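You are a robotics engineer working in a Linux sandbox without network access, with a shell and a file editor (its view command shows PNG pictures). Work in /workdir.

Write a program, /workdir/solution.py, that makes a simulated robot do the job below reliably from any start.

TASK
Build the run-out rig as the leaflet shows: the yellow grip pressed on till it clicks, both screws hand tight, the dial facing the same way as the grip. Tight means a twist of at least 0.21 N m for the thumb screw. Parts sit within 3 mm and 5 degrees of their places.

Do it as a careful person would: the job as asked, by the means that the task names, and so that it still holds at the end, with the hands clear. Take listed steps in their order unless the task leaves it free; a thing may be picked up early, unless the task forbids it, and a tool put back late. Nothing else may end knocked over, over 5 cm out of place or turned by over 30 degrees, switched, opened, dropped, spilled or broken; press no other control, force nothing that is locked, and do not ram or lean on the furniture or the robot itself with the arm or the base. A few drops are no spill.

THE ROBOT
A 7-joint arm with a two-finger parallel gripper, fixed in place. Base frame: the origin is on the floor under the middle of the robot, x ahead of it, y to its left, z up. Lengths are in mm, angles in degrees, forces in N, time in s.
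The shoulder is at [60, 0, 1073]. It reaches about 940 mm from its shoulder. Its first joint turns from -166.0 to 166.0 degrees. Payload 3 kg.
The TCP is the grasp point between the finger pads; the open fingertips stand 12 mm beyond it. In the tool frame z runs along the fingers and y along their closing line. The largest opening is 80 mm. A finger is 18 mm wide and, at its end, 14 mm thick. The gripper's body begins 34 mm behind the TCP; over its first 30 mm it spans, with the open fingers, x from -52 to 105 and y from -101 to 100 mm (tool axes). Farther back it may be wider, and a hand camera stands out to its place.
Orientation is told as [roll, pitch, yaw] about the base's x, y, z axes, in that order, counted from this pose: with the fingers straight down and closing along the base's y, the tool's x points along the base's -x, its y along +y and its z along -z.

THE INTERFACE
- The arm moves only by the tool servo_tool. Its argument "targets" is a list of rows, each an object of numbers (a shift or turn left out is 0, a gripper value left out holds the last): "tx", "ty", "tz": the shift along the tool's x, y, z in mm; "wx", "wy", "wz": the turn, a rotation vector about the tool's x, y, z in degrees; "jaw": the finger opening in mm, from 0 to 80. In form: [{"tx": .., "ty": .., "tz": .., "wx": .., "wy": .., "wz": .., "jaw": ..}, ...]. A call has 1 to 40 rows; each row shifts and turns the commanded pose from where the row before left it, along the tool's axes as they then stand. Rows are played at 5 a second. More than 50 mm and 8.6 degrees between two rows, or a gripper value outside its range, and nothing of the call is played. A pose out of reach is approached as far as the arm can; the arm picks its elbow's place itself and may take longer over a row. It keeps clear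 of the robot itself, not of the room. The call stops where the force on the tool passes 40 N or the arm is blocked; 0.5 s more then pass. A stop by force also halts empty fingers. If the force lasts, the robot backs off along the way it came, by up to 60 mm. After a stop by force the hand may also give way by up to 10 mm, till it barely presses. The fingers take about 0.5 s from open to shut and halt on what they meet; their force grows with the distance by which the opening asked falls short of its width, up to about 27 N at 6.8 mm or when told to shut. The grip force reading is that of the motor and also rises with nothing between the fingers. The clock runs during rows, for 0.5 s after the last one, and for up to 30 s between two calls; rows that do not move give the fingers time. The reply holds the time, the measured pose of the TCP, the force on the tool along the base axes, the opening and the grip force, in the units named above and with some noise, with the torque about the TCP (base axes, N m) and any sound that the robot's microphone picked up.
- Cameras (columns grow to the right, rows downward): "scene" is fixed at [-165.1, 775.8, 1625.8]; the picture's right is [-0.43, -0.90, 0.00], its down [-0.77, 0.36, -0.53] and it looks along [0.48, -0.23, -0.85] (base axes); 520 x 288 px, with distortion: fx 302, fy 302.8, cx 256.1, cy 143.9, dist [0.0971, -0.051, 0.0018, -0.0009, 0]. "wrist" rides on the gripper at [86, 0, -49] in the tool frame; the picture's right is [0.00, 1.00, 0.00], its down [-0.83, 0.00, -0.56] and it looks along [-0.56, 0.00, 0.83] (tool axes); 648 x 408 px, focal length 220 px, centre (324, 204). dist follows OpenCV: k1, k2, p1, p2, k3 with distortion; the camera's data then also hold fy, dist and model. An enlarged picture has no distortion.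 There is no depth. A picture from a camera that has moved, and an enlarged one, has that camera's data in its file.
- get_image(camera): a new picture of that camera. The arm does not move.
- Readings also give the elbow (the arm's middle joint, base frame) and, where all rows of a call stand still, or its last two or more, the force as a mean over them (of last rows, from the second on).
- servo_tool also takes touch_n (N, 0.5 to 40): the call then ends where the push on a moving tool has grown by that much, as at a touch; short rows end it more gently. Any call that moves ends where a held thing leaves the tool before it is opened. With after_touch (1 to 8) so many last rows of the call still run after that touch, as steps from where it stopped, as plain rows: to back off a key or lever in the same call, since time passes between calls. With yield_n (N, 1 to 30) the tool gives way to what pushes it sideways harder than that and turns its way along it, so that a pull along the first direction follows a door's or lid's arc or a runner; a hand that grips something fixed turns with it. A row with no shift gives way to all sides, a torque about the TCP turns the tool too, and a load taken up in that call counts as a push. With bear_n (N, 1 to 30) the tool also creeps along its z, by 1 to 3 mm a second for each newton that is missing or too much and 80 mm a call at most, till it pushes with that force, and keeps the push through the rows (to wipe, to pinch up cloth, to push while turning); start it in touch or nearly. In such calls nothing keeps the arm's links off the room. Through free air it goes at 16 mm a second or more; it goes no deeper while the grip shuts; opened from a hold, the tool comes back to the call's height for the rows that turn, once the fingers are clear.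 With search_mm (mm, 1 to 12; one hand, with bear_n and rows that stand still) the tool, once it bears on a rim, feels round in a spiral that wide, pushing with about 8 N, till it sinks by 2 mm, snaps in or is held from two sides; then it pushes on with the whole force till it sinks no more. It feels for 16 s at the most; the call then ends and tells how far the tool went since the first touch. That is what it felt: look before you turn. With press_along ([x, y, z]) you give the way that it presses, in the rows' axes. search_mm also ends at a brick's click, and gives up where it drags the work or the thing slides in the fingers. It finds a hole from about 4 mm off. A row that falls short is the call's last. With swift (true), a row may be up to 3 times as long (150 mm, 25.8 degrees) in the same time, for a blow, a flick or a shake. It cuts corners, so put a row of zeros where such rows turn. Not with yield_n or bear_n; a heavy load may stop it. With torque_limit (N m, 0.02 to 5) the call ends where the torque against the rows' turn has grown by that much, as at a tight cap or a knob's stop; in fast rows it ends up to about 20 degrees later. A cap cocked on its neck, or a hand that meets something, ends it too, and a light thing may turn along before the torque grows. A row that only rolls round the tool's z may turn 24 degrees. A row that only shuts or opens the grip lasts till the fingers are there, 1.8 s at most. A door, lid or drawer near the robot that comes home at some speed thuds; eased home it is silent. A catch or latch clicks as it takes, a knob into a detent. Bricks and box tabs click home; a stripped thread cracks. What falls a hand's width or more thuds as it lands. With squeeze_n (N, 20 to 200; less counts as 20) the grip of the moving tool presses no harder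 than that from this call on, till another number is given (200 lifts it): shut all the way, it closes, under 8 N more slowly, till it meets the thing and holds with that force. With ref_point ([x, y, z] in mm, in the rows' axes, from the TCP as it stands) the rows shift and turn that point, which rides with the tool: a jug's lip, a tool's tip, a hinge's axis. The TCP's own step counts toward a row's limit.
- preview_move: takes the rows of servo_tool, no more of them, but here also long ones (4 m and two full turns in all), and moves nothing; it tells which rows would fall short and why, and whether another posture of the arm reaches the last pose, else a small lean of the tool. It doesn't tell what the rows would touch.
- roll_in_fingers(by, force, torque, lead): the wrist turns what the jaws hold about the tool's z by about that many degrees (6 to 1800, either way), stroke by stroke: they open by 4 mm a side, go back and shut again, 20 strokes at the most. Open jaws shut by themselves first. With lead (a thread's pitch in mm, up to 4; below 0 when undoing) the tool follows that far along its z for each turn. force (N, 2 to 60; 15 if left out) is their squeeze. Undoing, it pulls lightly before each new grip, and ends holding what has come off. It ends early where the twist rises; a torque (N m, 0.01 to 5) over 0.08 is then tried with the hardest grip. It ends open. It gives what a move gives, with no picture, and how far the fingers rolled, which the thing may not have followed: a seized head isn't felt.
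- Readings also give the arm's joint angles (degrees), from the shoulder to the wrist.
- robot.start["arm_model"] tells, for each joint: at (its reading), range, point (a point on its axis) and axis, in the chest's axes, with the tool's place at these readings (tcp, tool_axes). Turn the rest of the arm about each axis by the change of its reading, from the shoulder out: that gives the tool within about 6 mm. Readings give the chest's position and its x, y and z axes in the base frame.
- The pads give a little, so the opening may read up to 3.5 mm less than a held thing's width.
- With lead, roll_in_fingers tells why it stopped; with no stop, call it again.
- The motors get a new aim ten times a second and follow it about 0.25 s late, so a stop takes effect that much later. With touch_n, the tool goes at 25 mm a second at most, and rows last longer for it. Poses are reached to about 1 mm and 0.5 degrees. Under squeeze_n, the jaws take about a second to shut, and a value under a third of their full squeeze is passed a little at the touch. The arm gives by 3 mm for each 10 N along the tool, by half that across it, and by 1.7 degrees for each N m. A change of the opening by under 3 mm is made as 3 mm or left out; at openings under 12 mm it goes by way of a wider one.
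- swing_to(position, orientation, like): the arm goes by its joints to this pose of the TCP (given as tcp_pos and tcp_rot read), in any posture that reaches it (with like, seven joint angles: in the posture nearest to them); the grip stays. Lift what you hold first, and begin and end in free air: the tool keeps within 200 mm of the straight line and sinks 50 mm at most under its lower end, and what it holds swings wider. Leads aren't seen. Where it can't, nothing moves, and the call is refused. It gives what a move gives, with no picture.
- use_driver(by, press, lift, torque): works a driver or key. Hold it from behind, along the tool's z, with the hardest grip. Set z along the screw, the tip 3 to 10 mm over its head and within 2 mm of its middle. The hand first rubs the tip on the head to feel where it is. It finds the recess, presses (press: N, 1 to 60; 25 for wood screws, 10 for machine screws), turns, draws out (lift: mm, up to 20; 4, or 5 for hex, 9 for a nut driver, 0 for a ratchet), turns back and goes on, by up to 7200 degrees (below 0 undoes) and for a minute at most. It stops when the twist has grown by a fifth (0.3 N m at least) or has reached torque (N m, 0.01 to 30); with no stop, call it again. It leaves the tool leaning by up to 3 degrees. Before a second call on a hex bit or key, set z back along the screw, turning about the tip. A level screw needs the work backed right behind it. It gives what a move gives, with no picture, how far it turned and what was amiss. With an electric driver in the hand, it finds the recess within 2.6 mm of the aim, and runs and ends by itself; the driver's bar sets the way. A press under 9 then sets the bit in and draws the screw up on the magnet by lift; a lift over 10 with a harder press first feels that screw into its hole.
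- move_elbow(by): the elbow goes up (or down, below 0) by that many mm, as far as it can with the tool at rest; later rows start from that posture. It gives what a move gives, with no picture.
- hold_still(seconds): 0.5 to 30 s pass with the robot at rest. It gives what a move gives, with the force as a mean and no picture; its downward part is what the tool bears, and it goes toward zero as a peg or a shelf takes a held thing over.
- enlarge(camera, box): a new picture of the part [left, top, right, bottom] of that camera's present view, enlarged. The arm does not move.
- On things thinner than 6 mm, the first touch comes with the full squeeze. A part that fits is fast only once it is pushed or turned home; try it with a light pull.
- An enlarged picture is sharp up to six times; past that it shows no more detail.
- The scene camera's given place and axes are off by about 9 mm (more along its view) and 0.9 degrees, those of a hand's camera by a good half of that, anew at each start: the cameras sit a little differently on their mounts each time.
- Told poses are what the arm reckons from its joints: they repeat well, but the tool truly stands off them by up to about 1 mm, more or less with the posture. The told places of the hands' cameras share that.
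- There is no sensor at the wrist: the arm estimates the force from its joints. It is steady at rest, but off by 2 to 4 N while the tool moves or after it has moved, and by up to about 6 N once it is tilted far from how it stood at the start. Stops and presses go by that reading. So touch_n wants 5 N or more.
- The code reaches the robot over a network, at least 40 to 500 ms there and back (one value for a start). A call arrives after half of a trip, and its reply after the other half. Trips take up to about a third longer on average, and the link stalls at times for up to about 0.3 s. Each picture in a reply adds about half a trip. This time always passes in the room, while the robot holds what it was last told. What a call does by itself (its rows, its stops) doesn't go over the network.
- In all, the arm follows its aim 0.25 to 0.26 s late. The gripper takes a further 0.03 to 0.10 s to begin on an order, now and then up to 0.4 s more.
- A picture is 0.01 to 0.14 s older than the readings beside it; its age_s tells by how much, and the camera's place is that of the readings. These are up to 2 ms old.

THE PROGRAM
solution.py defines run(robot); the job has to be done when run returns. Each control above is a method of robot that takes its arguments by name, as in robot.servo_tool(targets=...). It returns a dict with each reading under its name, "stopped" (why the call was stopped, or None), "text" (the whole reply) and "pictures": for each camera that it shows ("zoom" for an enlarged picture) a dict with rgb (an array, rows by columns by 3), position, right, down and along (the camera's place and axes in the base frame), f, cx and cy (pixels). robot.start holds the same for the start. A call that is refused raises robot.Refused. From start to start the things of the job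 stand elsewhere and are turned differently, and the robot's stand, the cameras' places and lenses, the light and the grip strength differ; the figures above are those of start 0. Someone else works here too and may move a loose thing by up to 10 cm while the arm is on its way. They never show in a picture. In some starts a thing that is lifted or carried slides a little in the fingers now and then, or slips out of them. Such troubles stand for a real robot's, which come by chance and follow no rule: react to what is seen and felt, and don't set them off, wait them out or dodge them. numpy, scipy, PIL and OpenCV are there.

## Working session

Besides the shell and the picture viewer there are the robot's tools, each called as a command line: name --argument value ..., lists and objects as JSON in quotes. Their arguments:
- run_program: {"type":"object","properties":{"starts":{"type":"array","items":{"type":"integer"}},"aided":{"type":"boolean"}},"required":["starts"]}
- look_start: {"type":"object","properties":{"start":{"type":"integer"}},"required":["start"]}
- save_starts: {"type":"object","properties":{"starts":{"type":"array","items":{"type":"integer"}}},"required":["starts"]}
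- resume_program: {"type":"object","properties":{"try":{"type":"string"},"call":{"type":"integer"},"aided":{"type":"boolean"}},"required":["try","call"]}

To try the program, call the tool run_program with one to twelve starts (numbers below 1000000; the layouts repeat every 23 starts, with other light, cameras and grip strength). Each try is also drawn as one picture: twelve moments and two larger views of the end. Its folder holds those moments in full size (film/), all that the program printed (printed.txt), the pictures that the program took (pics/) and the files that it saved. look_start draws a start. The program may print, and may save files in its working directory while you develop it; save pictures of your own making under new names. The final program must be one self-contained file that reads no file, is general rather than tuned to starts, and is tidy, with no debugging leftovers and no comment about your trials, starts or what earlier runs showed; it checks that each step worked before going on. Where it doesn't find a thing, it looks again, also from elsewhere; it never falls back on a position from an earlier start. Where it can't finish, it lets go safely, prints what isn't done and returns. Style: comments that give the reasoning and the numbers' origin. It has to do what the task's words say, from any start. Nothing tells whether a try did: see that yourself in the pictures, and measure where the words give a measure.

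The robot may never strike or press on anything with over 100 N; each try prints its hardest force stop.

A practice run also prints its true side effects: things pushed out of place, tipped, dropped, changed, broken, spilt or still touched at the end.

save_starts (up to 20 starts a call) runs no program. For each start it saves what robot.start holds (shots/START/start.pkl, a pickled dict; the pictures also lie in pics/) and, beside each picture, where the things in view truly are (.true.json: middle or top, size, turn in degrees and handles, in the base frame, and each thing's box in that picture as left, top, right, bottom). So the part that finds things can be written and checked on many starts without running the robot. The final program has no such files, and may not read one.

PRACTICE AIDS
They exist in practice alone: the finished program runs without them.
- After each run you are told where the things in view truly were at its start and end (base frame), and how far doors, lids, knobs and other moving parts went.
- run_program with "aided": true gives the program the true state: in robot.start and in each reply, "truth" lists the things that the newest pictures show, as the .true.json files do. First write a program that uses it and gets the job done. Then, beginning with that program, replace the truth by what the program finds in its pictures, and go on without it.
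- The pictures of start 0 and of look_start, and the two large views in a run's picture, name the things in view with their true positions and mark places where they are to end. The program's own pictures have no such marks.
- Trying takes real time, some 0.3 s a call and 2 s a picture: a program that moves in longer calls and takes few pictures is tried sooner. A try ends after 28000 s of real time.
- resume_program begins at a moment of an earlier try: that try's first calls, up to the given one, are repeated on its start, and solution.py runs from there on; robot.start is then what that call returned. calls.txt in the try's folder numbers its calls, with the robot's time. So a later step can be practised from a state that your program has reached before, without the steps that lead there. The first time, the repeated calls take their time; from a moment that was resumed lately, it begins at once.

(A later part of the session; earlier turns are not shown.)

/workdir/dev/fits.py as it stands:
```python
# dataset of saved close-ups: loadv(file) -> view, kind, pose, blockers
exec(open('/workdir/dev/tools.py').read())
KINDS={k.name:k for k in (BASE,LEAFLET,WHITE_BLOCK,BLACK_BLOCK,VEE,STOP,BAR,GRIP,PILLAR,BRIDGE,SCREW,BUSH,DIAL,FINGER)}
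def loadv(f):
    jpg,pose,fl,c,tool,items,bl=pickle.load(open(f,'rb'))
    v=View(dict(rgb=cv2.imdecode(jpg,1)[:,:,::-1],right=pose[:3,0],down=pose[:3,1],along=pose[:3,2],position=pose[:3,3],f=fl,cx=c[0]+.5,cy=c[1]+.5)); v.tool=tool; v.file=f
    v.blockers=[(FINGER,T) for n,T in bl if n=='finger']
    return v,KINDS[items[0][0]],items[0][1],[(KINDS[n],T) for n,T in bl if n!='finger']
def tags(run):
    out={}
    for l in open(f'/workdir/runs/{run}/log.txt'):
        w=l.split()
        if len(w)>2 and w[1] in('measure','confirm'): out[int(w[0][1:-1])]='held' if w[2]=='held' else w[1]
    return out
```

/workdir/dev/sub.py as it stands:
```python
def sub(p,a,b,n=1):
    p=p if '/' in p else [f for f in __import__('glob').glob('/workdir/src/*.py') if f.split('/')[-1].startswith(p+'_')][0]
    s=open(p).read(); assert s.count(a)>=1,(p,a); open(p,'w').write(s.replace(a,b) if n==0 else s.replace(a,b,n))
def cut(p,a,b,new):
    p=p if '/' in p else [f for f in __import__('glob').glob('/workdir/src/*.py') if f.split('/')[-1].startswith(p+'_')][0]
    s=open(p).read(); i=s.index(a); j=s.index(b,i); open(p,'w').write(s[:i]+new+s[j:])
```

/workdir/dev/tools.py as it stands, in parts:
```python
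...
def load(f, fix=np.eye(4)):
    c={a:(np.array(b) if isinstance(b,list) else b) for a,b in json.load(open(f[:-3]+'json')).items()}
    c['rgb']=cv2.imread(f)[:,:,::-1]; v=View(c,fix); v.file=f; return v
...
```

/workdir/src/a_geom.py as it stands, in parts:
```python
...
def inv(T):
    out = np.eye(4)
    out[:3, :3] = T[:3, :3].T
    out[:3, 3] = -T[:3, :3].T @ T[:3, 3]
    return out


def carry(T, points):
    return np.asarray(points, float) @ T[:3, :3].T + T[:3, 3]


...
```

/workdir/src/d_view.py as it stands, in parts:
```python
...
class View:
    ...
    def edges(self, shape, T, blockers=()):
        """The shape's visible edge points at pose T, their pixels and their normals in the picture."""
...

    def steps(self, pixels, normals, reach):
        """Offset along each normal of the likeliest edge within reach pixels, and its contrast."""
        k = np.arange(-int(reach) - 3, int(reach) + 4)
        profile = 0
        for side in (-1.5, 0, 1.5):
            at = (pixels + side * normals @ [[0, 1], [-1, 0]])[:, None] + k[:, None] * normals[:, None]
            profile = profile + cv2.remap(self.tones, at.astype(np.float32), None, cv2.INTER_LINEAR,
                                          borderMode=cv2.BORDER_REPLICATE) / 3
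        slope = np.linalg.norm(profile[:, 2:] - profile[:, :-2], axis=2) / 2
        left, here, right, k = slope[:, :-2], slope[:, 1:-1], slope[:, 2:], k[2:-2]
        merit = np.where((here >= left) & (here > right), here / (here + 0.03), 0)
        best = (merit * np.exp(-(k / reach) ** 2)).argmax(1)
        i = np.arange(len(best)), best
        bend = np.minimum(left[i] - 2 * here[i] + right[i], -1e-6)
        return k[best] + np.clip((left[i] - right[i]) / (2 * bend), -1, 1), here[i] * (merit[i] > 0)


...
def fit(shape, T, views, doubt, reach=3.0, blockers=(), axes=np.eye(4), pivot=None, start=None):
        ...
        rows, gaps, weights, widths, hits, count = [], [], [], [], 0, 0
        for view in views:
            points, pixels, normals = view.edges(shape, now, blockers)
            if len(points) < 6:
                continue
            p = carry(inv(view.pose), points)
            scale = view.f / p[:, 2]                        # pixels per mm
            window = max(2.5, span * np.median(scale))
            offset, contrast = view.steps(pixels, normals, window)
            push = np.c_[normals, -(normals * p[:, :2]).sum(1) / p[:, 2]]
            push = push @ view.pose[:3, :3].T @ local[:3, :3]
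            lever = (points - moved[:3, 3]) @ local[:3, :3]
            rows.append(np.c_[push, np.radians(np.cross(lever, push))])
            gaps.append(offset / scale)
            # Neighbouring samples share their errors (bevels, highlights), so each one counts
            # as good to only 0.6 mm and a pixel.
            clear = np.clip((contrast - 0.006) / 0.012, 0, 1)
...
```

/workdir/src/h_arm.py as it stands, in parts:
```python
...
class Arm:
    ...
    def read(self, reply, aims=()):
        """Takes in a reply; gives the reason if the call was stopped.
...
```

```bash
cd /workdir; cp -r src /tmp/src_before_metric; cat dev/det.py; cat > /tmp/e.py <<'E'
exec(open('dev/sub.py').read())
cut('d','    def steps(self','        slope = np.linalg.norm(profile[:, 2:]','''    def steps(self, pixels, normals, reach):
        """Offset along each normal of the likeliest edge within reach pixels, and the contrast across and along it."""
        k = np.arange(-int(reach) - 3, int(reach) + 4)
        lines = [(pixels + side * normals @ [[0, 1], [-1, 0]])[:, None] + k[:, None] * normals[:, None]
                 for side in (-1.5, 0, 1.5)]
        lines = [cv2.remap(self.tones, at.astype(np.float32), None, cv2.INTER_LINEAR, borderMode=cv2.BORDER_REPLICATE)
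                 for at in lines]
        profile, drift = sum(lines) / 3, (lines[2] - lines[0]) / 3
        drift = np.linalg.norm(drift[:, 1:-3] + drift[:, 2:-2] + drift[:, 3:-1], axis=2) / 3
''')
sub('d','here[i] * (merit[i] > 0)\n','here[i] * (merit[i] > 0), drift[i]\n')
sub('d','offset, contrast = view.steps','offset, contrast, drift = view.steps')
E
python3 /tmp/e.py
cat > /tmp/ev.py <<'E'
exec(open('/workdir/dev/fits.py').read())
D=pickle.load(open('/tmp/d1.pkl','rb'))+pickle.load(open('/tmp/d2.pkl','rb'))
def metrics(v,k,T,bl):
    pts,px,nm=v.edges(k,T,bl)
    if len(pts)<6: return [0]*5
    sc=v.f/carry(inv(v.pose),pts)[:,2]; s=np.median(sc)
    off,con,dr=v.steps(px,nm,max(2.5,.4*s)); ok=np.abs(off)<np.maximum(1.5,.5*sc); N=len(pts)+20
    out=[]
    a=np.arange(8)*np.pi/8; W=(nm@[np.cos(a),np.sin(a)])**4
    for c,o,w in((2.5,0.0,.008),(2,.004,.01)):
        h=ok*np.clip((con-c*dr-o)/w,0,1); out.append(h.sum()/N); out.append(((h@W)/(W.sum(0)+6)).min()/2+out[-1]/2)
    out.append(((h@W)/(W.sum(0)+6)).min())
    return out
R=[]; last=None
for f,tag,kn,lab,T in D:
    if f!=last: v,k,_,bl=loadv(f); last=f
    R.append((f,tag,kn,lab,metrics(v,k,T,bl)))
pickle.dump(R,open('/tmp/r.pkl','wb'))
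for kn in sorted({r[2] for r in R}):
    t=np.array([r[4] for r in R if r[2]==kn and r[3]=='true']); f=np.array([r[4] for r in R if r[2]==kn and r[3]!='true'])
    print(f'{kn:12}',len(t),len(f),' | '.join(f'{t[:,i].min():.2f} {np.percentile(t[:,i],15):.2f} {np.median(t[:,i]):.2f} / {np.percentile(f[:,i],85):.2f} {f[:,i].max():.2f}' for i in range(t.shape[1])))
for r in R:
    if (r[3]=='true' and r[4][1]<.42) or (r[3]!='true' and r[4][1]>.42) or (r[3]=='real false' and r[4][1]>.3): print(r[0][14:],r[1:4],np.array(r[4]))
E
OMP_NUM_THREADS=1 python3 /tmp/ev.py
```

```text
exec(open('/workdir/dev/tools.py').read())
import time
def alltruth(run):
    s=int(run.split('start')[1]); d={}
    for t in json.load(open(f'/workdir/shots/{s}/pics/000_scene.true.json'))['things']+truth(run): d[(t['name'],tuple(t['centre']))]=t
    return list(d.values())
for run in [RUNS[int(a)] for a in sys.argv[1:]]:
    S,C=survey(run); tr=alltruth(run); sc=Scene(); sc.learn_table(S); out=[]; t00=time.time()
    fix=pickle.load(open(f'/tmp/scene_{run}.pkl','rb'))[-1]
    for v in S+C: v.pose=v.told@fix
    for th in sc.things:
        t0=time.time(); f=sc.search(th,S) if th.kind is not BAR else sc.rate(th,[sc.all(WHITE_BLOCK)[0].pose@shift(x,0,4) for x in (-75,75)],S)
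        if not f or f[0][0]<(1.05 if th.kind is not BAR else 0.7): f=sc.search(th,S,True)
        if not f: out.append(f'{th.kind.name}:NONE'); continue
        th.pose=f[0][1].pose
        c=[t for t in tr if NAMES[t['name']] is th.kind]
        e=min([np.linalg.norm(th.middle-t['centre']) for t in c],default=-1)
        nxt=[m for m,r in f if np.linalg.norm(carry(r.pose,th.kind.middle)-th.middle)>25]
        
        if f[0][0]<1.2 or e>4 or time.time()-t0>8 or (nxt and nxt[0]>1.05 and (th is sc.all(th.kind)[-1])): out.append(f'{th.kind.name[:5]}:{f[0][0]:.2f}/{f[0][1].support:.2f}/{nxt[0] if nxt else 0:.2f} e{e:.0f}{"!!!" if e>6 else ""} {time.time()-t0:.0f}s')
    print(run,round(time.time()-t00),' | '.join(out),flush=True)
    pickle.dump([(t.kind.name,t.pose) for t in sc.things]+[sc.tones,sc.outline,fix],open(f'/tmp/scene_{run}.pkl','wb'))
    sheet([overlay(v,sc.blockers(),1) for v in S],3,f'/tmp/det_{run}.png')
black block  1 2 0.63 0.63 0.63 / 0.35 0.40 | 0.55 0.55 0.55 / 0.26 0.29 | 0.64 0.64 0.64 / 0.32 0.36 | 0.56 0.56 0.56 / 0.23 0.26 | 0.48 0.48 0.48 / 0.13 0.15
bridge       45 87 0.40 0.64 0.72 / 0.40 0.70 | 0.29 0.56 0.68 / 0.28 0.69 | 0.41 0.65 0.73 / 0.38 0.70 | 0.32 0.58 0.70 / 0.25 0.69 | 0.00 0.49 0.64 / 0.14 0.69
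bush         14 40 0.65 0.67 0.72 / 0.24 0.52 | 0.59 0.62 0.66 / 0.22 0.47 | 0.66 0.68 0.72 / 0.25 0.52 | 0.61 0.63 0.67 / 0.23 0.46 | 0.54 0.57 0.62 / 0.20 0.41
dial         28 56 0.33 0.60 0.72 / 0.24 0.38 | 0.31 0.55 0.67 / 0.21 0.31 | 0.29 0.62 0.72 / 0.22 0.37 | 0.27 0.58 0.68 / 0.19 0.31 | 0.26 0.55 0.64 / 0.16 0.25
end stop     26 51 0.00 0.66 0.77 / 0.38 0.58 | 0.00 0.52 0.74 / 0.31 0.55 | 0.00 0.66 0.77 / 0.33 0.55 | 0.00 0.52 0.74 / 0.27 0.52 | 0.00 0.41 0.72 / 0.21 0.48
grip         27 53 0.38 0.51 0.64 / 0.38 0.47 | 0.33 0.46 0.59 / 0.35 0.43 | 0.40 0.51 0.65 / 0.38 0.48 | 0.34 0.46 0.62 / 0.34 0.45 | 0.27 0.41 0.58 / 0.30 0.43
pillar       35 68 0.52 0.59 0.68 / 0.25 0.40 | 0.48 0.57 0.64 / 0.21 0.37 | 0.54 0.60 0.69 / 0.25 0.40 | 0.51 0.59 0.66 / 0.20 0.39 | 0.47 0.55 0.62 / 0.16 0.37
test bar     19 52 0.40 0.45 0.55 / 0.45 0.61 | 0.27 0.37 0.47 / 0.34 0.41 | 0.40 0.46 0.55 / 0.45 0.60 | 0.27 0.38 0.49 / 0.33 0.42 | 0.12 0.28 0.45 / 0.26 0.39
thumb screw  38 75 0.42 0.50 0.59 / 0.33 0.51 | 0.34 0.46 0.55 / 0.25 0.45 | 0.45 0.51 0.61 / 0.34 0.52 | 0.38 0.48 0.56 / 0.25 0.47 | 0.31 0.43 0.53 / 0.20 0.44
vee block    42 80 0.69 0.76 0.83 / 0.26 0.50 | 0.67 0.73 0.82 / 0.23 0.44 | 0.67 0.75 0.82 / 0.22 0.48 | 0.66 0.73 0.81 / 0.18 0.41 | 0.65 0.70 0.80 / 0.14 0.34
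024_start46/v080.pkl ('measure', 'vee block', 'false') [0.5  0.44 0.48 0.41 0.34]
024_start46/v161.pkl ('held', 'test bar', 'real false') [0.52 0.3  0.53 0.31 0.08]
024_start46/v164.pkl ('held', 'test bar', 'real false') [0.57 0.34 0.57 0.33 0.09]
024_start46/v194.pkl ('confirm', 'test bar', 'true') [0.51 0.37 0.5  0.37 0.24]
024_start46/v240.pkl ('confirm', 'grip', 'true') [0.38 0.33 0.4  0.34 0.28]
024_start46/v279.pkl ('measure', 'end stop', 'true') [0 0 0 0 0]
024_start46/v430.pkl ('confirm', 'thumb screw', 'true') [0.42 0.34 0.45 0.38 0.31]
024_start46/v601.pkl ('measure', 'bridge', 'true') [0.4  0.29 0.41 0.32 0.23]
024_start13/v147.pkl ('held', 'test bar', 'true') [0.45 0.36 0.46 0.39 0.32]
024_start13/v159.pkl ('measure', 'test bar', 'true') [0.43 0.4  0.46 0.44 0.41]
024_start13/v171.pkl ('held', 'grip', 'true') [0.47 0.4  0.5  0.43 0.36]
024_start13/v356.pkl ('measure', 'bridge', 'false') [0.63 0.51 0.63 0.52 0.41]
024_start13/v379.pkl ('held', 'dial', 'true') [0.42 0.4  0.4  0.38 0.36]
024_start13/v382.pkl ('held', 'dial', 'true') [0.33 0.31 0.29 0.27 0.26]
022_start7/v130.pkl ('held', 'test bar', 'real false') [0.35 0.34 0.36 0.33 0.31]
022_start7/v148.pkl ('held', 'test bar', 'real false') [0.35 0.32 0.36 0.34 0.31]
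022_start7/v157.pkl ('held', 'test bar', 'real false') [0.37 0.34 0.39 0.36 0.33]
022_start7/v166.pkl ('held', 'test bar', 'real false') [0.37 0.34 0.39 0.36 0.33]
022_start7/v175.pkl ('held', 'test bar', 'real false') [0.4  0.38 0.4  0.37 0.35]
024_start31/v130.pkl ('measure', 'test bar', 'true') [0.45 0.28 0.47 0.3  0.12]
024_start31/v203.pkl ('measure', 'end stop', 'true') [0 0 0 0 0]
024_start31/v309.pkl ('measure', 'bridge', 'false') [0.6  0.43 0.59 0.42 0.25]
024_start31/v320.pkl ('measure', 'thumb screw', 'false') [0.48 0.45 0.5  0.47 0.44]
024_start31/v334.pkl ('measure', 'bridge', 'true') [0.65 0.32 0.66 0.33 0.  ]
024_start31/v348.pkl ('confirm', 'bush', 'false') [0.52 0.47 0.52 0.46 0.41]
024_start35/v136.pkl ('held', 'test bar', 'true') [0.44 0.41 0.41 0.38 0.35]
024_start35/v193.pkl ('measure', 'end stop', 'false') [0.58 0.55 0.55 0.52 0.48]
024_start35/v217.pkl ('measure', 'test bar', 'true') [0.4  0.27 0.4  0.27 0.14]
024_start35/v261.pkl ('measure', 'end stop', 'true') [0 0 0 0 0]
024_start35/v373.pkl ('confirm', 'thumb screw', 'true') [0.43 0.41 0.45 0.43 0.41]
024_start35/v399.pkl ('confirm', 'thumb screw', 'false') [0.51 0.43 0.52 0.44 0.36]
024_start35/v507.pkl ('measure', 'bridge', 'false') [0.7  0.69 0.7  0.69 0.69]
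022_start9/v222.pkl ('held', 'grip', 'false') [0.47 0.43 0.48 0.45 0.43]
```

```bash
cd /workdir && wc -l src/* && ls runs | tail -5
```

```text
  105 src/a_geom.py
  146 src/b_shape.py
  164 src/c_parts.py
  189 src/d_view.py
  229 src/e_scene.py
  130 src/f_reach.py
  179 src/g_plan.py
  158 src/h_arm.py
  149 src/i_find.py
  446 src/j_job.py
 1895 total
023_start8
024_start13
024_start31
024_start35
024_start46
```

```bash
cd /workdir && cat src/d_view.py
```

```text
# ---------------------------------------------------------------- pictures and model fitting

# Ranges of the three tones (brightness, green, red against blue), counted from the table's.
COLOURS = {"table": ((-0.9, 0.5), (-0.07, 0.07), (-0.07, 0.07)),
           "slate": ((-0.8, 0.5), (-0.32, -0.14), (-0.2, -0.025)),
           "black": ((-2.0, -0.05), (-0.32, -0.14), (-0.025, 0.1)),
           "white": ((0.25, 2.0), (-0.32, -0.12), (0.03, 0.22)),
           "steel": ((-1.0, 2.0), (-0.32, -0.07), (-0.03, 0.14)),
           "red": ((-2.0, 1.0), (-1.5, -0.5), (0.5, 2.0)),
           "blue": ((-2.0, 1.0), (-0.6, 0.1), (-2.0, -0.35)),
           "yellow": ((-0.5, 1.0), (0.28, 1.0), (0.8, 2.2)),
           "brass": ((-1.6, 0.4), (-0.1, 0.36), (0.35, 1.35))}


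class View:
    """One picture with its camera; blockers are (shape, pose) pairs that may hide things in it."""

    def __init__(self, picture, mount_fix=np.eye(4), blockers=()):
        self.rgb = np.asarray(picture["rgb"], np.uint8)
        axes = np.stack([picture["right"], picture["down"], picture["along"]], 1)
        self.told = frame(*Rotation.from_matrix(axes).as_matrix().T, picture["position"])
        self.pose = self.told @ mount_fix
        self.f = float(picture["f"])
        self.centre = np.array([picture["cx"], picture["cy"]], float) - 0.5
        self.size = np.array(self.rgb.shape[1::-1])
        self.blockers = list(blockers)
        # Logarithms make contrast independent of the light; the two colour channels keep the
        # edges of steel that mirrors the table's brightness.
        r, g, b = cv2.split(np.log(cv2.GaussianBlur(self.rgb.astype(np.float32), (0, 0), 0.9) + 16))
        self.tones = cv2.merge([(r + g + b) / 3, 1.5 * (g - (r + b) / 2), r - b])
        self.maps = {}

    @property
    def eye(self):
        return self.pose[:3, 3]

    def project(self, points):
        p = carry(inv(self.pose), points)
        return self.centre + self.f * p[..., :2] / np.maximum(p[..., 2:], 1.0)

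    def on_level(self, pixels, z):
        """Where the rays through these pixels meet the level plane at height z."""
        p = (np.asarray(pixels, float) - self.centre) / self.f
        ray = np.concatenate([p, np.ones_like(p[..., :1])], -1) @ self.pose[:3, :3].T
        return self.eye + ray * (z - self.eye[2]) / np.minimum(ray[..., 2:], -1e-3)

    def inside(self, pixels, margin=2):
        return ((pixels >= margin) & (pixels < self.size - 1 - margin)).all(-1)

    def unhidden(self, points, blockers=()):
        seen = self.inside(self.project(points))
        for shape, T in [*self.blockers, *blockers]:
            back = inv(T)
            seen &= ~shape.hides(carry(back, points), carry(back, self.eye), 0.8)
        return seen

    def edges(self, shape, T, blockers=()):
        """The shape's visible edge points at pose T, their pixels and their normals in the picture."""
        points, tangents = shape.edges_from(carry(inv(T), self.eye))
        points, tangents = carry(T, points), tangents @ T[:3, :3].T
        pixels = self.project(points)
        along = self.project(points + 0.1 * tangents) - pixels
        scale = self.f / np.linalg.norm(points - self.eye, axis=1)
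        keep = self.unhidden(points, blockers) & (np.linalg.norm(along, axis=1) > 0.025 * scale)
        return points[keep], pixels[keep], unit(along[keep]) @ [[0, 1], [-1, 0]]

    def sample(self, image, pixels, *layer):
        u, v = np.moveaxis(np.clip(pixels + 0.5, 0, self.size - 1).astype(int), -1, 0)
        return image[(*layer, v, u)]

    def coloured(self, colour, table, blur=1):
        """The share of pixels round each one that have a colour, judged against the table's tones."""
        if (colour, blur) not in self.maps:
            low, high = np.transpose(COLOURS[colour]) + table
            self.maps[colour, blur] = cv2.blur(cv2.inRange(self.tones, low, high), (blur, blur))
        return self.maps[colour, blur]

    def directed(self, spread):
        """For eight directions, how clearly an edge of that normal passes within spread pixels."""
        if spread not in self.maps:
            du, dv = (cv2.Sobel(self.tones, cv2.CV_32F, i, 1 - i, scale=1 / 8) for i in (1, 0))
            uu, uv, vv = (cv2.transform(a, np.ones((1, 3))) for a in (du * du, du * dv, dv * dv))
            slope = np.sqrt(uu + vv) + 1e-6
            clear = np.clip((slope - 0.01) / 0.03, 0, 1)
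            disc = cv2.getStructuringElement(cv2.MORPH_ELLIPSE, (2 * spread + 1,) * 2)
            layers = [((uu - vv) * np.cos(a) + 2 * uv * np.sin(a)) / slope ** 2 for a in np.arange(8) * np.pi / 4]
            self.maps[spread] = np.stack([cv2.dilate((255 * clear * np.clip(a, 0, 1) ** 2).astype(np.uint8), disc)
                                          for a in layers])
        return self.maps[spread]

    def steps(self, pixels, normals, reach):
        """Offset along each normal of the likeliest edge within reach pixels, and the contrast across and along it."""
        k = np.arange(-int(reach) - 3, int(reach) + 4)
        lines = [(pixels + side * normals @ [[0, 1], [-1, 0]])[:, None] + k[:, None] * normals[:, None]
                 for side in (-1.5, 0, 1.5)]
        lines = [cv2.remap(self.tones, at.astype(np.float32), None, cv2.INTER_LINEAR, borderMode=cv2.BORDER_REPLICATE)
                 for at in lines]
        profile, drift = sum(lines) / 3, (lines[2] - lines[0]) / 3
        drift = np.linalg.norm(drift[:, 1:-3] + drift[:, 2:-2] + drift[:, 3:-1], axis=2) / 3
        slope = np.linalg.norm(profile[:, 2:] - profile[:, :-2], axis=2) / 2
        left, here, right, k = slope[:, :-2], slope[:, 1:-1], slope[:, 2:], k[2:-2]
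        merit = np.where((here >= left) & (here > right), here / (here + 0.03), 0)
        best = (merit * np.exp(-(k / reach) ** 2)).argmax(1)
        i = np.arange(len(best)), best
        bend = np.minimum(left[i] - 2 * here[i] + right[i], -1e-6)
        return k[best] + np.clip((left[i] - right[i]) / (2 * bend), -1, 1), here[i] * (merit[i] > 0), drift[i]


class Fit:
    """A fitted pose; support is the share of the visible model edges that the pictures show."""

    def __init__(self, pose, support, count, information):
        self.pose, self.support, self.count, self.information = pose, support, count, information


def fit(shape, T, views, doubt, reach=3.0, blockers=(), axes=np.eye(4), pivot=None, start=None):
    """Fits the shape's edges to the views, from up to reach mm off.

    doubt holds the standard deviations of T: three shifts along and three turns about the
    given axes, at the pivot (the shape's middle if none is given).
    """
    pivot = carry(T, shape.middle) if pivot is None else pivot
    local = frame(*axes[:3, :3].T, pivot)
    d = np.zeros(6) if start is None else to_six(inv(local) @ start @ inv(T) @ local)
    prior = np.diag(1 / np.square(np.asarray(doubt, float)))
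    now, information, hits, count = T, prior, 0, 0
    for span in np.geomspace(reach, min(reach, 0.4), 8):
        moved = local @ from_six(d)
        now = moved @ inv(local) @ T
        rows, gaps, weights, widths, hits, count = [], [], [], [], 0, 0
        for view in views:
            points, pixels, normals = view.edges(shape, now, blockers)
            if len(points) < 6:
                continue
            p = carry(inv(view.pose), points)
            scale = view.f / p[:, 2]                        # pixels per mm
            window = max(2.5, span * np.median(scale))
            offset, contrast, drift = view.steps(pixels, normals, window)
            push = np.c_[normals, -(normals * p[:, :2]).sum(1) / p[:, 2]]
            push = push @ view.pose[:3, :3].T @ local[:3, :3]
            lever = (points - moved[:3, 3]) @ local[:3, :3]
            rows.append(np.c_[push, np.radians(np.cross(lever, push))])
            gaps.append(offset / scale)
            # Neighbouring samples share their errors (bevels, highlights), so each one counts
            # as good to only 0.6 mm and a pixel.
            clear = np.clip((contrast - 0.006) / 0.012, 0, 1)
            weights.append(clear / (0.36 + 1 / scale ** 2))
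            widths.append(window / scale)
            hits += (clear * (np.abs(offset) < np.maximum(1.5, 0.5 * scale))).sum()
            count += len(points)
        if not rows:
            break
        J, gap, weight, width = (np.concatenate(a) for a in (rows, gaps, weights, widths))
        step = np.zeros(6)
        for _ in range(4):
            w = weight / (1 + ((gap - J @ step) / (0.4 * width)) ** 2) ** 2
            information = J.T @ (J * w[:, None]) + prior
            step = np.linalg.solve(information, J.T @ (w * gap) - prior @ d)
        d = d + step
        now = local @ from_six(d) @ inv(local) @ T
    return Fit(now, hits / (count + 20), count, information)


def solve_mount(views, fits, shape):
    """The wrist camera's mounting error and the shape's pose, from its fits in single views.

    The thing stands flat on the table, and the mount is off by about 5 mm and 0.5 degrees.
    """
    slack = np.diag(np.square([0.25] * 3 + [0.03] * 3))     # what the arm's own reckoning adds
    roots = [np.linalg.cholesky(np.linalg.inv(np.linalg.inv(f.information) + slack)).T for f in fits]
    first = fits[0].pose

    def unpack(x):
        at = first[:3, 3] + [x[6], x[7], 0]
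        return from_six(x[:6]), shift(at[0], at[1], TABLE + x[8]) @ turn(Z, heading(first[:3, 0]) + x[9])

    def misfit(x):
        fix, T = unpack(x)
        out = [x[:3] / 5.0, x[3:6] / 0.6, [x[8] / 0.7]]
        for view, found, root in zip(views, fits, roots):
            seen = view.pose @ inv(view.told @ fix) @ T
            local = shift(*carry(found.pose, shape.middle))
            out.append(root @ to_six(inv(local) @ seen @ inv(found.pose) @ local))
        return np.concatenate(out)

    best = least_squares(misfit, np.zeros(10), loss="soft_l1", f_scale=2.0, diff_step=None)
    return (*unpack(best.x), np.abs(best.fun[7:]).reshape(-1, 6).max(1))
```

```bash
cd /workdir && cat src/h_arm.py src/i_find.py
```

```text
# ---------------------------------------------------------------- moving and looking

class Setback(Exception):
    """A step went wrong in a way that a fresh look and another attempt may mend."""


class Load:
    """A thing in the fingers: its pose in the tool frame and the opening that it was gripped at."""

    def __init__(self, thing, pose, width):
        self.thing, self.kind, self.pose, self.width = thing, thing.kind, pose, width


class Arm:
    """The robot's controls in terms of poses."""

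    def __init__(self, robot):
        self.robot, self.linkage = robot, Linkage(robot.start)
        self.mount_fix, self.load = np.eye(4), None
        self.read(robot.start)

    def read(self, reply, aims=()):
        """Takes in a reply; gives the reason if the call was stopped.

        Rows count from the commanded pose, which the tool lags behind. It is the one of aims
        that is nearest to the tool, unless the tool has left them all.
        """
        self.reply, self.width = reply, reply["width"]
        self.joints, self.force = np.array(reply["joint angles"], float), np.array(reply["force"], float)
        self.pose = shift(*reply["tcp_pos"])
        self.pose[:3, :3] = Rotation.from_euler("xyz", reply["tcp_rot"], degrees=True).as_matrix() @ TOOL_DOWN[:3, :3]
        self.aim = min(aims, key=lambda T: np.linalg.norm((T - self.pose)[:3, 3]), default=self.pose)
        if not near(self.aim, self.pose, 5 + 0.7 * np.linalg.norm(self.force), 2.5):
            self.aim = self.pose
        if self.load and self.width < 2:
            name, self.load = self.load.kind.name, None
            raise Setback(f"the {name} has slipped out of the fingers")
        return reply["stopped"]

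    def move(self, *poses, step=45.0, rest=0, **options):
        """Goes straight from pose to pose at step mm a row; gives the reason if it was stopped."""
        path = [self.aim]
        for pose in poses:
            first, d = path[-1], to_six(inv(path[-1]) @ pose)
            n = int(max(np.linalg.norm(d[:3]) / step, np.linalg.norm(d[3:]) / min(8, 1 + step / 3))) + 1
            path += [between(first, pose, (k + 1) / n) for k in range(n)]
        path += [path[-1]] * rest
        for k in range(0, len(path) - 1, 40):
            legs = list(zip(path[k:k + 40], path[k + 1:k + 41]))
            rows = [dict(zip(("tx", "ty", "tz", "wx", "wy", "wz"), to_six(inv(a) @ b).tolist())) for a, b in legs]
            reply = self.robot.servo_tool(targets=rows, **options)
            if reply["stopped"]:
                return self.read(reply, [between(a, b, s) for a, b in legs for s in np.linspace(0, 1, 16)])
            self.read(reply, [legs[-1][1]])
        return None

    def home_in(self, goal, way, marks, tip=(0, 0, 0)):
        """Nears the goal along a direction, halting at each of the marks (mm short of it).

        The joints stick, so the tool lags by up to 2 mm. That changes little along a straight
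        line, and is steered out at a tip in the tool frame. Gives the pose to aim for from here on.
        """
        aim = goal
        for mark in marks:
            if self.move(shift(*-mark * way) @ aim, step=8, touch_n=10):
                raise Setback("the hand has met something")
            aim = shift(*0.6 * (carry(goal, tip) - mark * way - carry(self.pose, tip))) @ aim
        return aim

    def rise(self, height, step=12):
        return self.move(shift(z=height) @ self.aim, step=step)

    def jaws(self, width):
        self.read(self.robot.servo_tool(targets=[{"jaw": float(np.clip(width, 0, 80))}]), [self.aim])

    def polar(self, T, q7):
        """A pose as reach, bearing, height, lean (two numbers) and spin, unwound as the last joint is."""
        out = T[:3, 3] - self.linkage.shoulder
        local = turn(Z, -heading(out)) @ T
        lean = swing_onto(-Z, local[:3, 2])
        spin = heading((inv(lean @ TOOL_DOWN) @ local)[:3, 0])
        return np.r_[np.hypot(*out[:2]), heading(out), T[2, 3], rotvec(lean)[:2], q7 + (spin - q7 + 180) % 360 - 180]

    def unpolar(self, p):
        return (shift(*self.linkage.shoulder[:2]) @ turn(Z, p[1]) @ shift(p[0], 0, p[2]) @ turn((p[3], p[4], 0), 1.0)
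                @ TOOL_DOWN @ turn(Z, p[5]))

    def route(self, goal, q7, relief):
        """A way to the goal: straight up, round the shoulder high enough over everything, straight down."""
        first, last = self.polar(self.aim, self.joints[6]), self.polar(goal, q7)
        span = np.abs(last - first) * (1, np.radians(max(first[0], last[0])), 1, 5.5, 5.5, 5.5)
        s = np.linspace(0, 1, int(np.linalg.norm(span) / 40) + 3)[:, None]
        skin = [HAND_SKIN, *(carry(T, FINGER_SKIN) for T in finger_poses(np.eye(4), self.width))]
        skin = np.vstack(skin + ([carry(self.load.pose, self.load.kind.skin(6))] if self.load else []))
        routes = []
        for inward in (0, 70, 140, 220, 300):
            track = first + s * (last - first)
            track[:, 0] -= np.minimum(inward * np.sin(np.pi * s[:, 0]) ** 0.7, np.maximum(track[:, 0] - 330, 0))
            poses = np.array([self.unpolar(p) for p in track])
            # The rows cut corners and a load may hang askew, hence 25 mm all round.
            need = np.maximum(25 - relief.room(poses, skin, 25), 0)
            need = np.maximum(need, 30 - self.linkage.arm_room(relief, self.linkage.inverse(poses)[0]))
            need = np.max([need, np.r_[need[1:], 0], np.r_[0, need[:-1]]], 0)
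            need[[0, -1]] = np.minimum(need[[0, -1]], 150)
            poses[:, 2, 3] += np.minimum(np.maximum.accumulate(need), np.maximum.accumulate(need[::-1])[::-1])
            beyond = np.isinf(self.linkage.inverse(poses)[1]).sum()
            routes.append((300 * beyond + need.max() + 0.5 * inward, poses))
            if not beyond and need.max() < 60:
                break
        return min(routes, key=lambda r: r[0])[1]

    def travel(self, goal, relief):
        """Goes through free air to a pose, in the posture that was planned for it."""
        (q,), _ = self.linkage.inverse(goal[None])
        for attempt in range(2):
            stopped = self.move(*self.route(goal, q[6], relief), goal)
            if not stopped:
                break
            if self.load or attempt:
                raise Setback(f"stopped on the way ({stopped})")
        # The arm picks its elbow's place itself and may wind up till it falls short. A swing by
        # the joints undoes that, but needs headroom.
        headroom = np.clip(TABLE + 330 - goal[2, 3], 0, 130)
        if not near(goal, self.pose, 8, 3) or np.abs(self.joints - q).max() > (80 if headroom else 30):
            self.rise(headroom, step=30)
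            self.swing(shift(z=headroom) @ goal)
            self.move(goal, step=30, touch_n=15)
        if not near(self.aim, self.pose, 2, 0.5):       # stops leave the commanded pose a little uncertain
            self.aim = self.pose

    def swing(self, goal):
        angles = Rotation.from_matrix((goal @ TOOL_DOWN)[:3, :3]).as_euler("xyz", degrees=True)
        like = self.linkage.inverse(goal[None])[0][0]
        try:
            reply = self.robot.swing_to(position=goal[:3, 3].tolist(), orientation=angles.tolist(), like=like.tolist())
        except self.robot.Refused as refusal:
            raise Setback(f"out of reach ({refusal})")
        self.read(reply, [goal])

    def picture(self, box):
        """An enlarged picture of a part of the wrist camera's view."""
        picture = self.robot.enlarge(camera="wrist", box=[int(round(b)) for b in box])["pictures"]["zoom"]
        view = View(picture, self.mount_fix, [(FINGER, T) for T in finger_poses(self.pose, self.width)])
        view.told[:3, 3] = self.pose[:3, 3] + view.told[:3, :3] @ -inv(CAMERA)[:3, 3]
        view.pose, view.tool = view.told @ self.mount_fix, self.pose
        return view

    def close_up(self, points, margin=12.0):
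        """The most enlarged picture that holds these points, with a margin in mm."""
        p = carry(inv(self.pose @ CAMERA @ self.mount_fix), points)
        depth = np.maximum(p[:, 2:], 30)
        low, high = (((p[:, :2] + side * margin) / depth * 220 + FRAME / 2) for side in (-1, 1))
        low, high = np.clip(low.min(0), 0, FRAME), np.clip(high.max(0), 0, FRAME)
        half = FRAME / 2 * np.clip(((high - low) / FRAME).max(), 1 / 5, 1)
        middle = np.clip((low + high) / 2, half, FRAME - half)
        return self.picture([*(middle - half), *(middle + half)])


# ---------------------------------------------------------------- keeping track of the things

class Lookout:
    """Finds the things with the wrist camera and keeps the scene up to date."""

    def __init__(self, arm, scene):
        self.arm, self.scene = arm, scene
        self.views = []

    def relief(self, *left_out):
        return Relief(self.scene.known(*left_out))

    def sweep(self, bearings, pitch, reach):
        """Pictures of the table from 430 mm above it, where the hand passes over all that stands on it."""
        camera = self.arm.robot.start["pictures"]["scene"]
        work = camera["position"] + camera["along"] * (TABLE - camera["position"][2]) / camera["along"][2]
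        shoulder, views = self.arm.linkage.shoulder, []
        for bearing in heading(work - shoulder) + np.array(bearings):
            eye = shift(*shoulder[:2]) @ turn(Z, bearing) @ shift(reach, 0, TABLE + 430)
            self.arm.travel(eye @ turn(Y, pitch) @ TOOL_DOWN @ shift(*-CAMERA[:3, 3]), self.relief())
            views.append(self.arm.picture([110, 0, 538, 270]))      # the part that the fingers leave free
        return views

    def survey(self, wide=False):
        """Pictures of the work area, which is where the fixed camera looks."""
        if wide:
            return self.sweep((70, 25, -25, -70), 18, 340) + self.sweep((-70, -35, -10, 10, 35, 70), 4, 640)
        return self.sweep((38, 0, -38), 16, 380) + self.sweep((-42, -21, 0, 21, 42), 8, 610)

    def vantage(self, points, distance, earlier=(), left_out=()):
        """Goes to a pose from which the points are seen well, and otherwise than in earlier views."""
        middle, relief = points.mean(0), self.relief()
        poses = np.array([shift(*middle) @ turn(Z, yaw) @ turn(Y, pitch) @ TOOL_DOWN @ CAMERA @ shift(z=-far) @ inv(CAMERA)
                          for yaw in range(0, 360, 15) for pitch in (-20, 0, 20) for far in distance * np.array([1, 1.3, 1.7, 2.3])])
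        eyes = (poses @ CAMERA)[:, :3, 3]
        q, strain = self.arm.linkage.inverse(poses)
        room = np.min([relief.room(poses, HAND_SKIN, 25), self.arm.linkage.arm_room(relief, q),
                       finger_room(relief, poses, self.arm.width, 25)], 0)
        rays = eyes[:, None, None] + np.linspace(0, 0.8, 30)[:, None, None] * (points[::1 + len(points) // 12] - eyes[:, None, None])
        hidden = (rays[..., 2] < self.relief(*left_out).under(rays)).any(1).mean(1)
        cost = (np.where(room > 20, 0.5 * strain, np.inf) + 6 * hidden + 2 * np.linalg.norm(eyes - middle, axis=1) / distance
                + np.abs(q[:, 6] - self.arm.joints[6]) / 150 + 6 * (1 + poses[:, 2, 2]))
        for view in earlier:
            cost += 6 * np.clip(unit(eyes - middle) @ unit(view.eye - middle) - 0.7, 0, 1) / 0.3
        if np.isinf(cost.min()):
            raise Setback("no place to look from")
        self.arm.travel(poses[cost.argmin()], relief)

    def calibrate(self):
        """Finds how the wrist camera sits on its mount, from pictures of the base plate from all round."""
        base, tried, views, fits = self.scene.base, [], [], []
        while len(views) < 5 and len(tried) < 8:
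            self.vantage(carry(base.pose, BASE.bulk), 210, tried, [base])
            view = self.arm.close_up(carry(base.pose, BASE.corners), 25)
            tried.append(view)
            # Till then the plate may seem higher or lower than it is by more than one fit bridges.
            starts = [self.scene.narrow(BASE, shift(z=dz) @ base.pose, [view], 10) for dz in (0, -7, 7, -14, 14)]
            best = max((fit(BASE, T @ turn(Z, a), [view], [5, 5, 8, 0.6, 0.6, 2], 4)
                        for T in starts for a in range(0, 360, 90)), key=lambda f: f.support)
            if best.support > 0.65:
                views, fits = [*views, view], [*fits, best]
        if len(views) < 3:
            raise Setback("the base plate is not seen clearly")
        for _ in range(2):
            self.arm.mount_fix, base.pose, _ = solve_mount(views, fits, BASE)
            for view in views + self.views:
                view.pose = view.told @ self.arm.mount_fix
            fits = [fit(BASE, base.pose, [view], [3, 3, 3, 0.6, 0.6, 1], 1.5) for view in views]

    def place(self, thing, views):
        """Searches the views for the thing and notes its pose if it is there."""
        scene, block = self.scene, self.scene.all(WHITE_BLOCK)[0]
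        thing.pose, found = None, []
        if thing.kind is BAR and block.pose is not None:
            found = [(merit + 0.2, f) for merit, f in scene.rate(thing, [block.pose @ shift(BAR_HOLE, 0, 4)], views)]
        for thorough in (False, True):
            if not found or found[0][0] < 1.1:
                found = sorted(found + scene.search(thing, views, thorough), key=lambda f: -f[0])
        if found and found[0][0] > 0.95 and found[0][1].support > 0.45:
            thing.pose = found[0][1].pose
        return thing.pose is not None

    def take_stock(self):
        """Finds the table and the large things, calibrates the camera on the base, then finds the parts."""
        for wide in (False, True):
            self.views = self.views * wide + self.survey(wide)
            self.scene.learn_table(self.views)
            if all([self.place(thing, self.views) for thing in self.scene.things[:4]]):
                break
        if self.scene.base.pose is None:
            raise Setback("the base plate is not found")
        self.calibrate()
        self.scene.learn_table(self.views)
        for thing in self.scene.things:
            if thing is not self.scene.base:
                self.place(thing, self.views)

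    def refresh(self, wide):
        """Looks over the table anew: keeps what still lies where it was, and searches for the rest."""
        scene, base = self.scene, self.scene.base
        views = self.survey() + (self.survey(True) if wide else [])
        seated = [t for t in scene.things if t.seat is not None]
        for thing in scene.known(*seated):
            (merit, found), = scene.rate(thing, [thing.pose], views)
            if merit < 1.0 or not near(found.pose, thing.pose, 3, 4):
                for lost in [thing] + seated * (thing is base):
                    lost.pose = None
        for thing in scene.things:
            if thing.pose is None and thing.seat is None:
                self.place(thing, views)
            if thing is base and base.pose is not None:
                for part in seated:
                    part.pose = base.pose @ part.seat

    def confirm(self, thing):
        """Refits a thing and its neighbours in a close-up, from here or else from elsewhere."""
        scene, views = self.scene, []
        for attempt in range(3):
            if attempt:
                self.vantage(carry(thing.pose, thing.kind.bulk), 170, views, [thing])
            view = self.arm.close_up(carry(thing.pose, thing.kind.corners), 40)
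            merit, found = scene.rate(thing, [thing.pose, scene.narrow(thing.kind, thing.pose, [view], 5)], [view])[0]
            if thing.kind in (STOP, GRIP, PILLAR, BAR, VEE):      # from afar their two ends look much alike
                flipped = scene.rate(thing, [found.pose @ about(thing.kind.middle, OVER)], [view])[0]
                merit, found = flipped if flipped[0] > merit + 0.06 else (merit, found)
            views.append(view)
            if merit > 0.9 and found.support > 0.55:
                thing.pose = found.pose
                break
        else:
            thing.pose = None
            raise Setback(f"the {thing.kind.name} is no longer where it was")
        for other in scene.known(thing, scene.base):
            if other.seat is None:
                (merit, found), = scene.rate(other, [other.pose], [view])
                if merit > 1 and found.count > 60:
                    other.pose = found.pose

    def measure(self, kind, starts, doubt, blockers, **options):
        """Fits a thing in a close-up, from the expected pose and from any further starts.

        Gives the best fit, the share of the thing's bulk that has its colour, and the view.
        """
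        view = self.arm.close_up(carry_all(np.array(starts), kind.corners).reshape(-1, 3))
        fits = [fit(kind, T, [view], doubt, 3, blockers, **options) for T in starts]
        best = max(fits, key=lambda f: f.support + 0.04 * (f is fits[0]))
        return best, self.scene.scores(kind, best.pose, np.zeros((1, 3)), [view], 2.5, blockers)[1, 0], view
```

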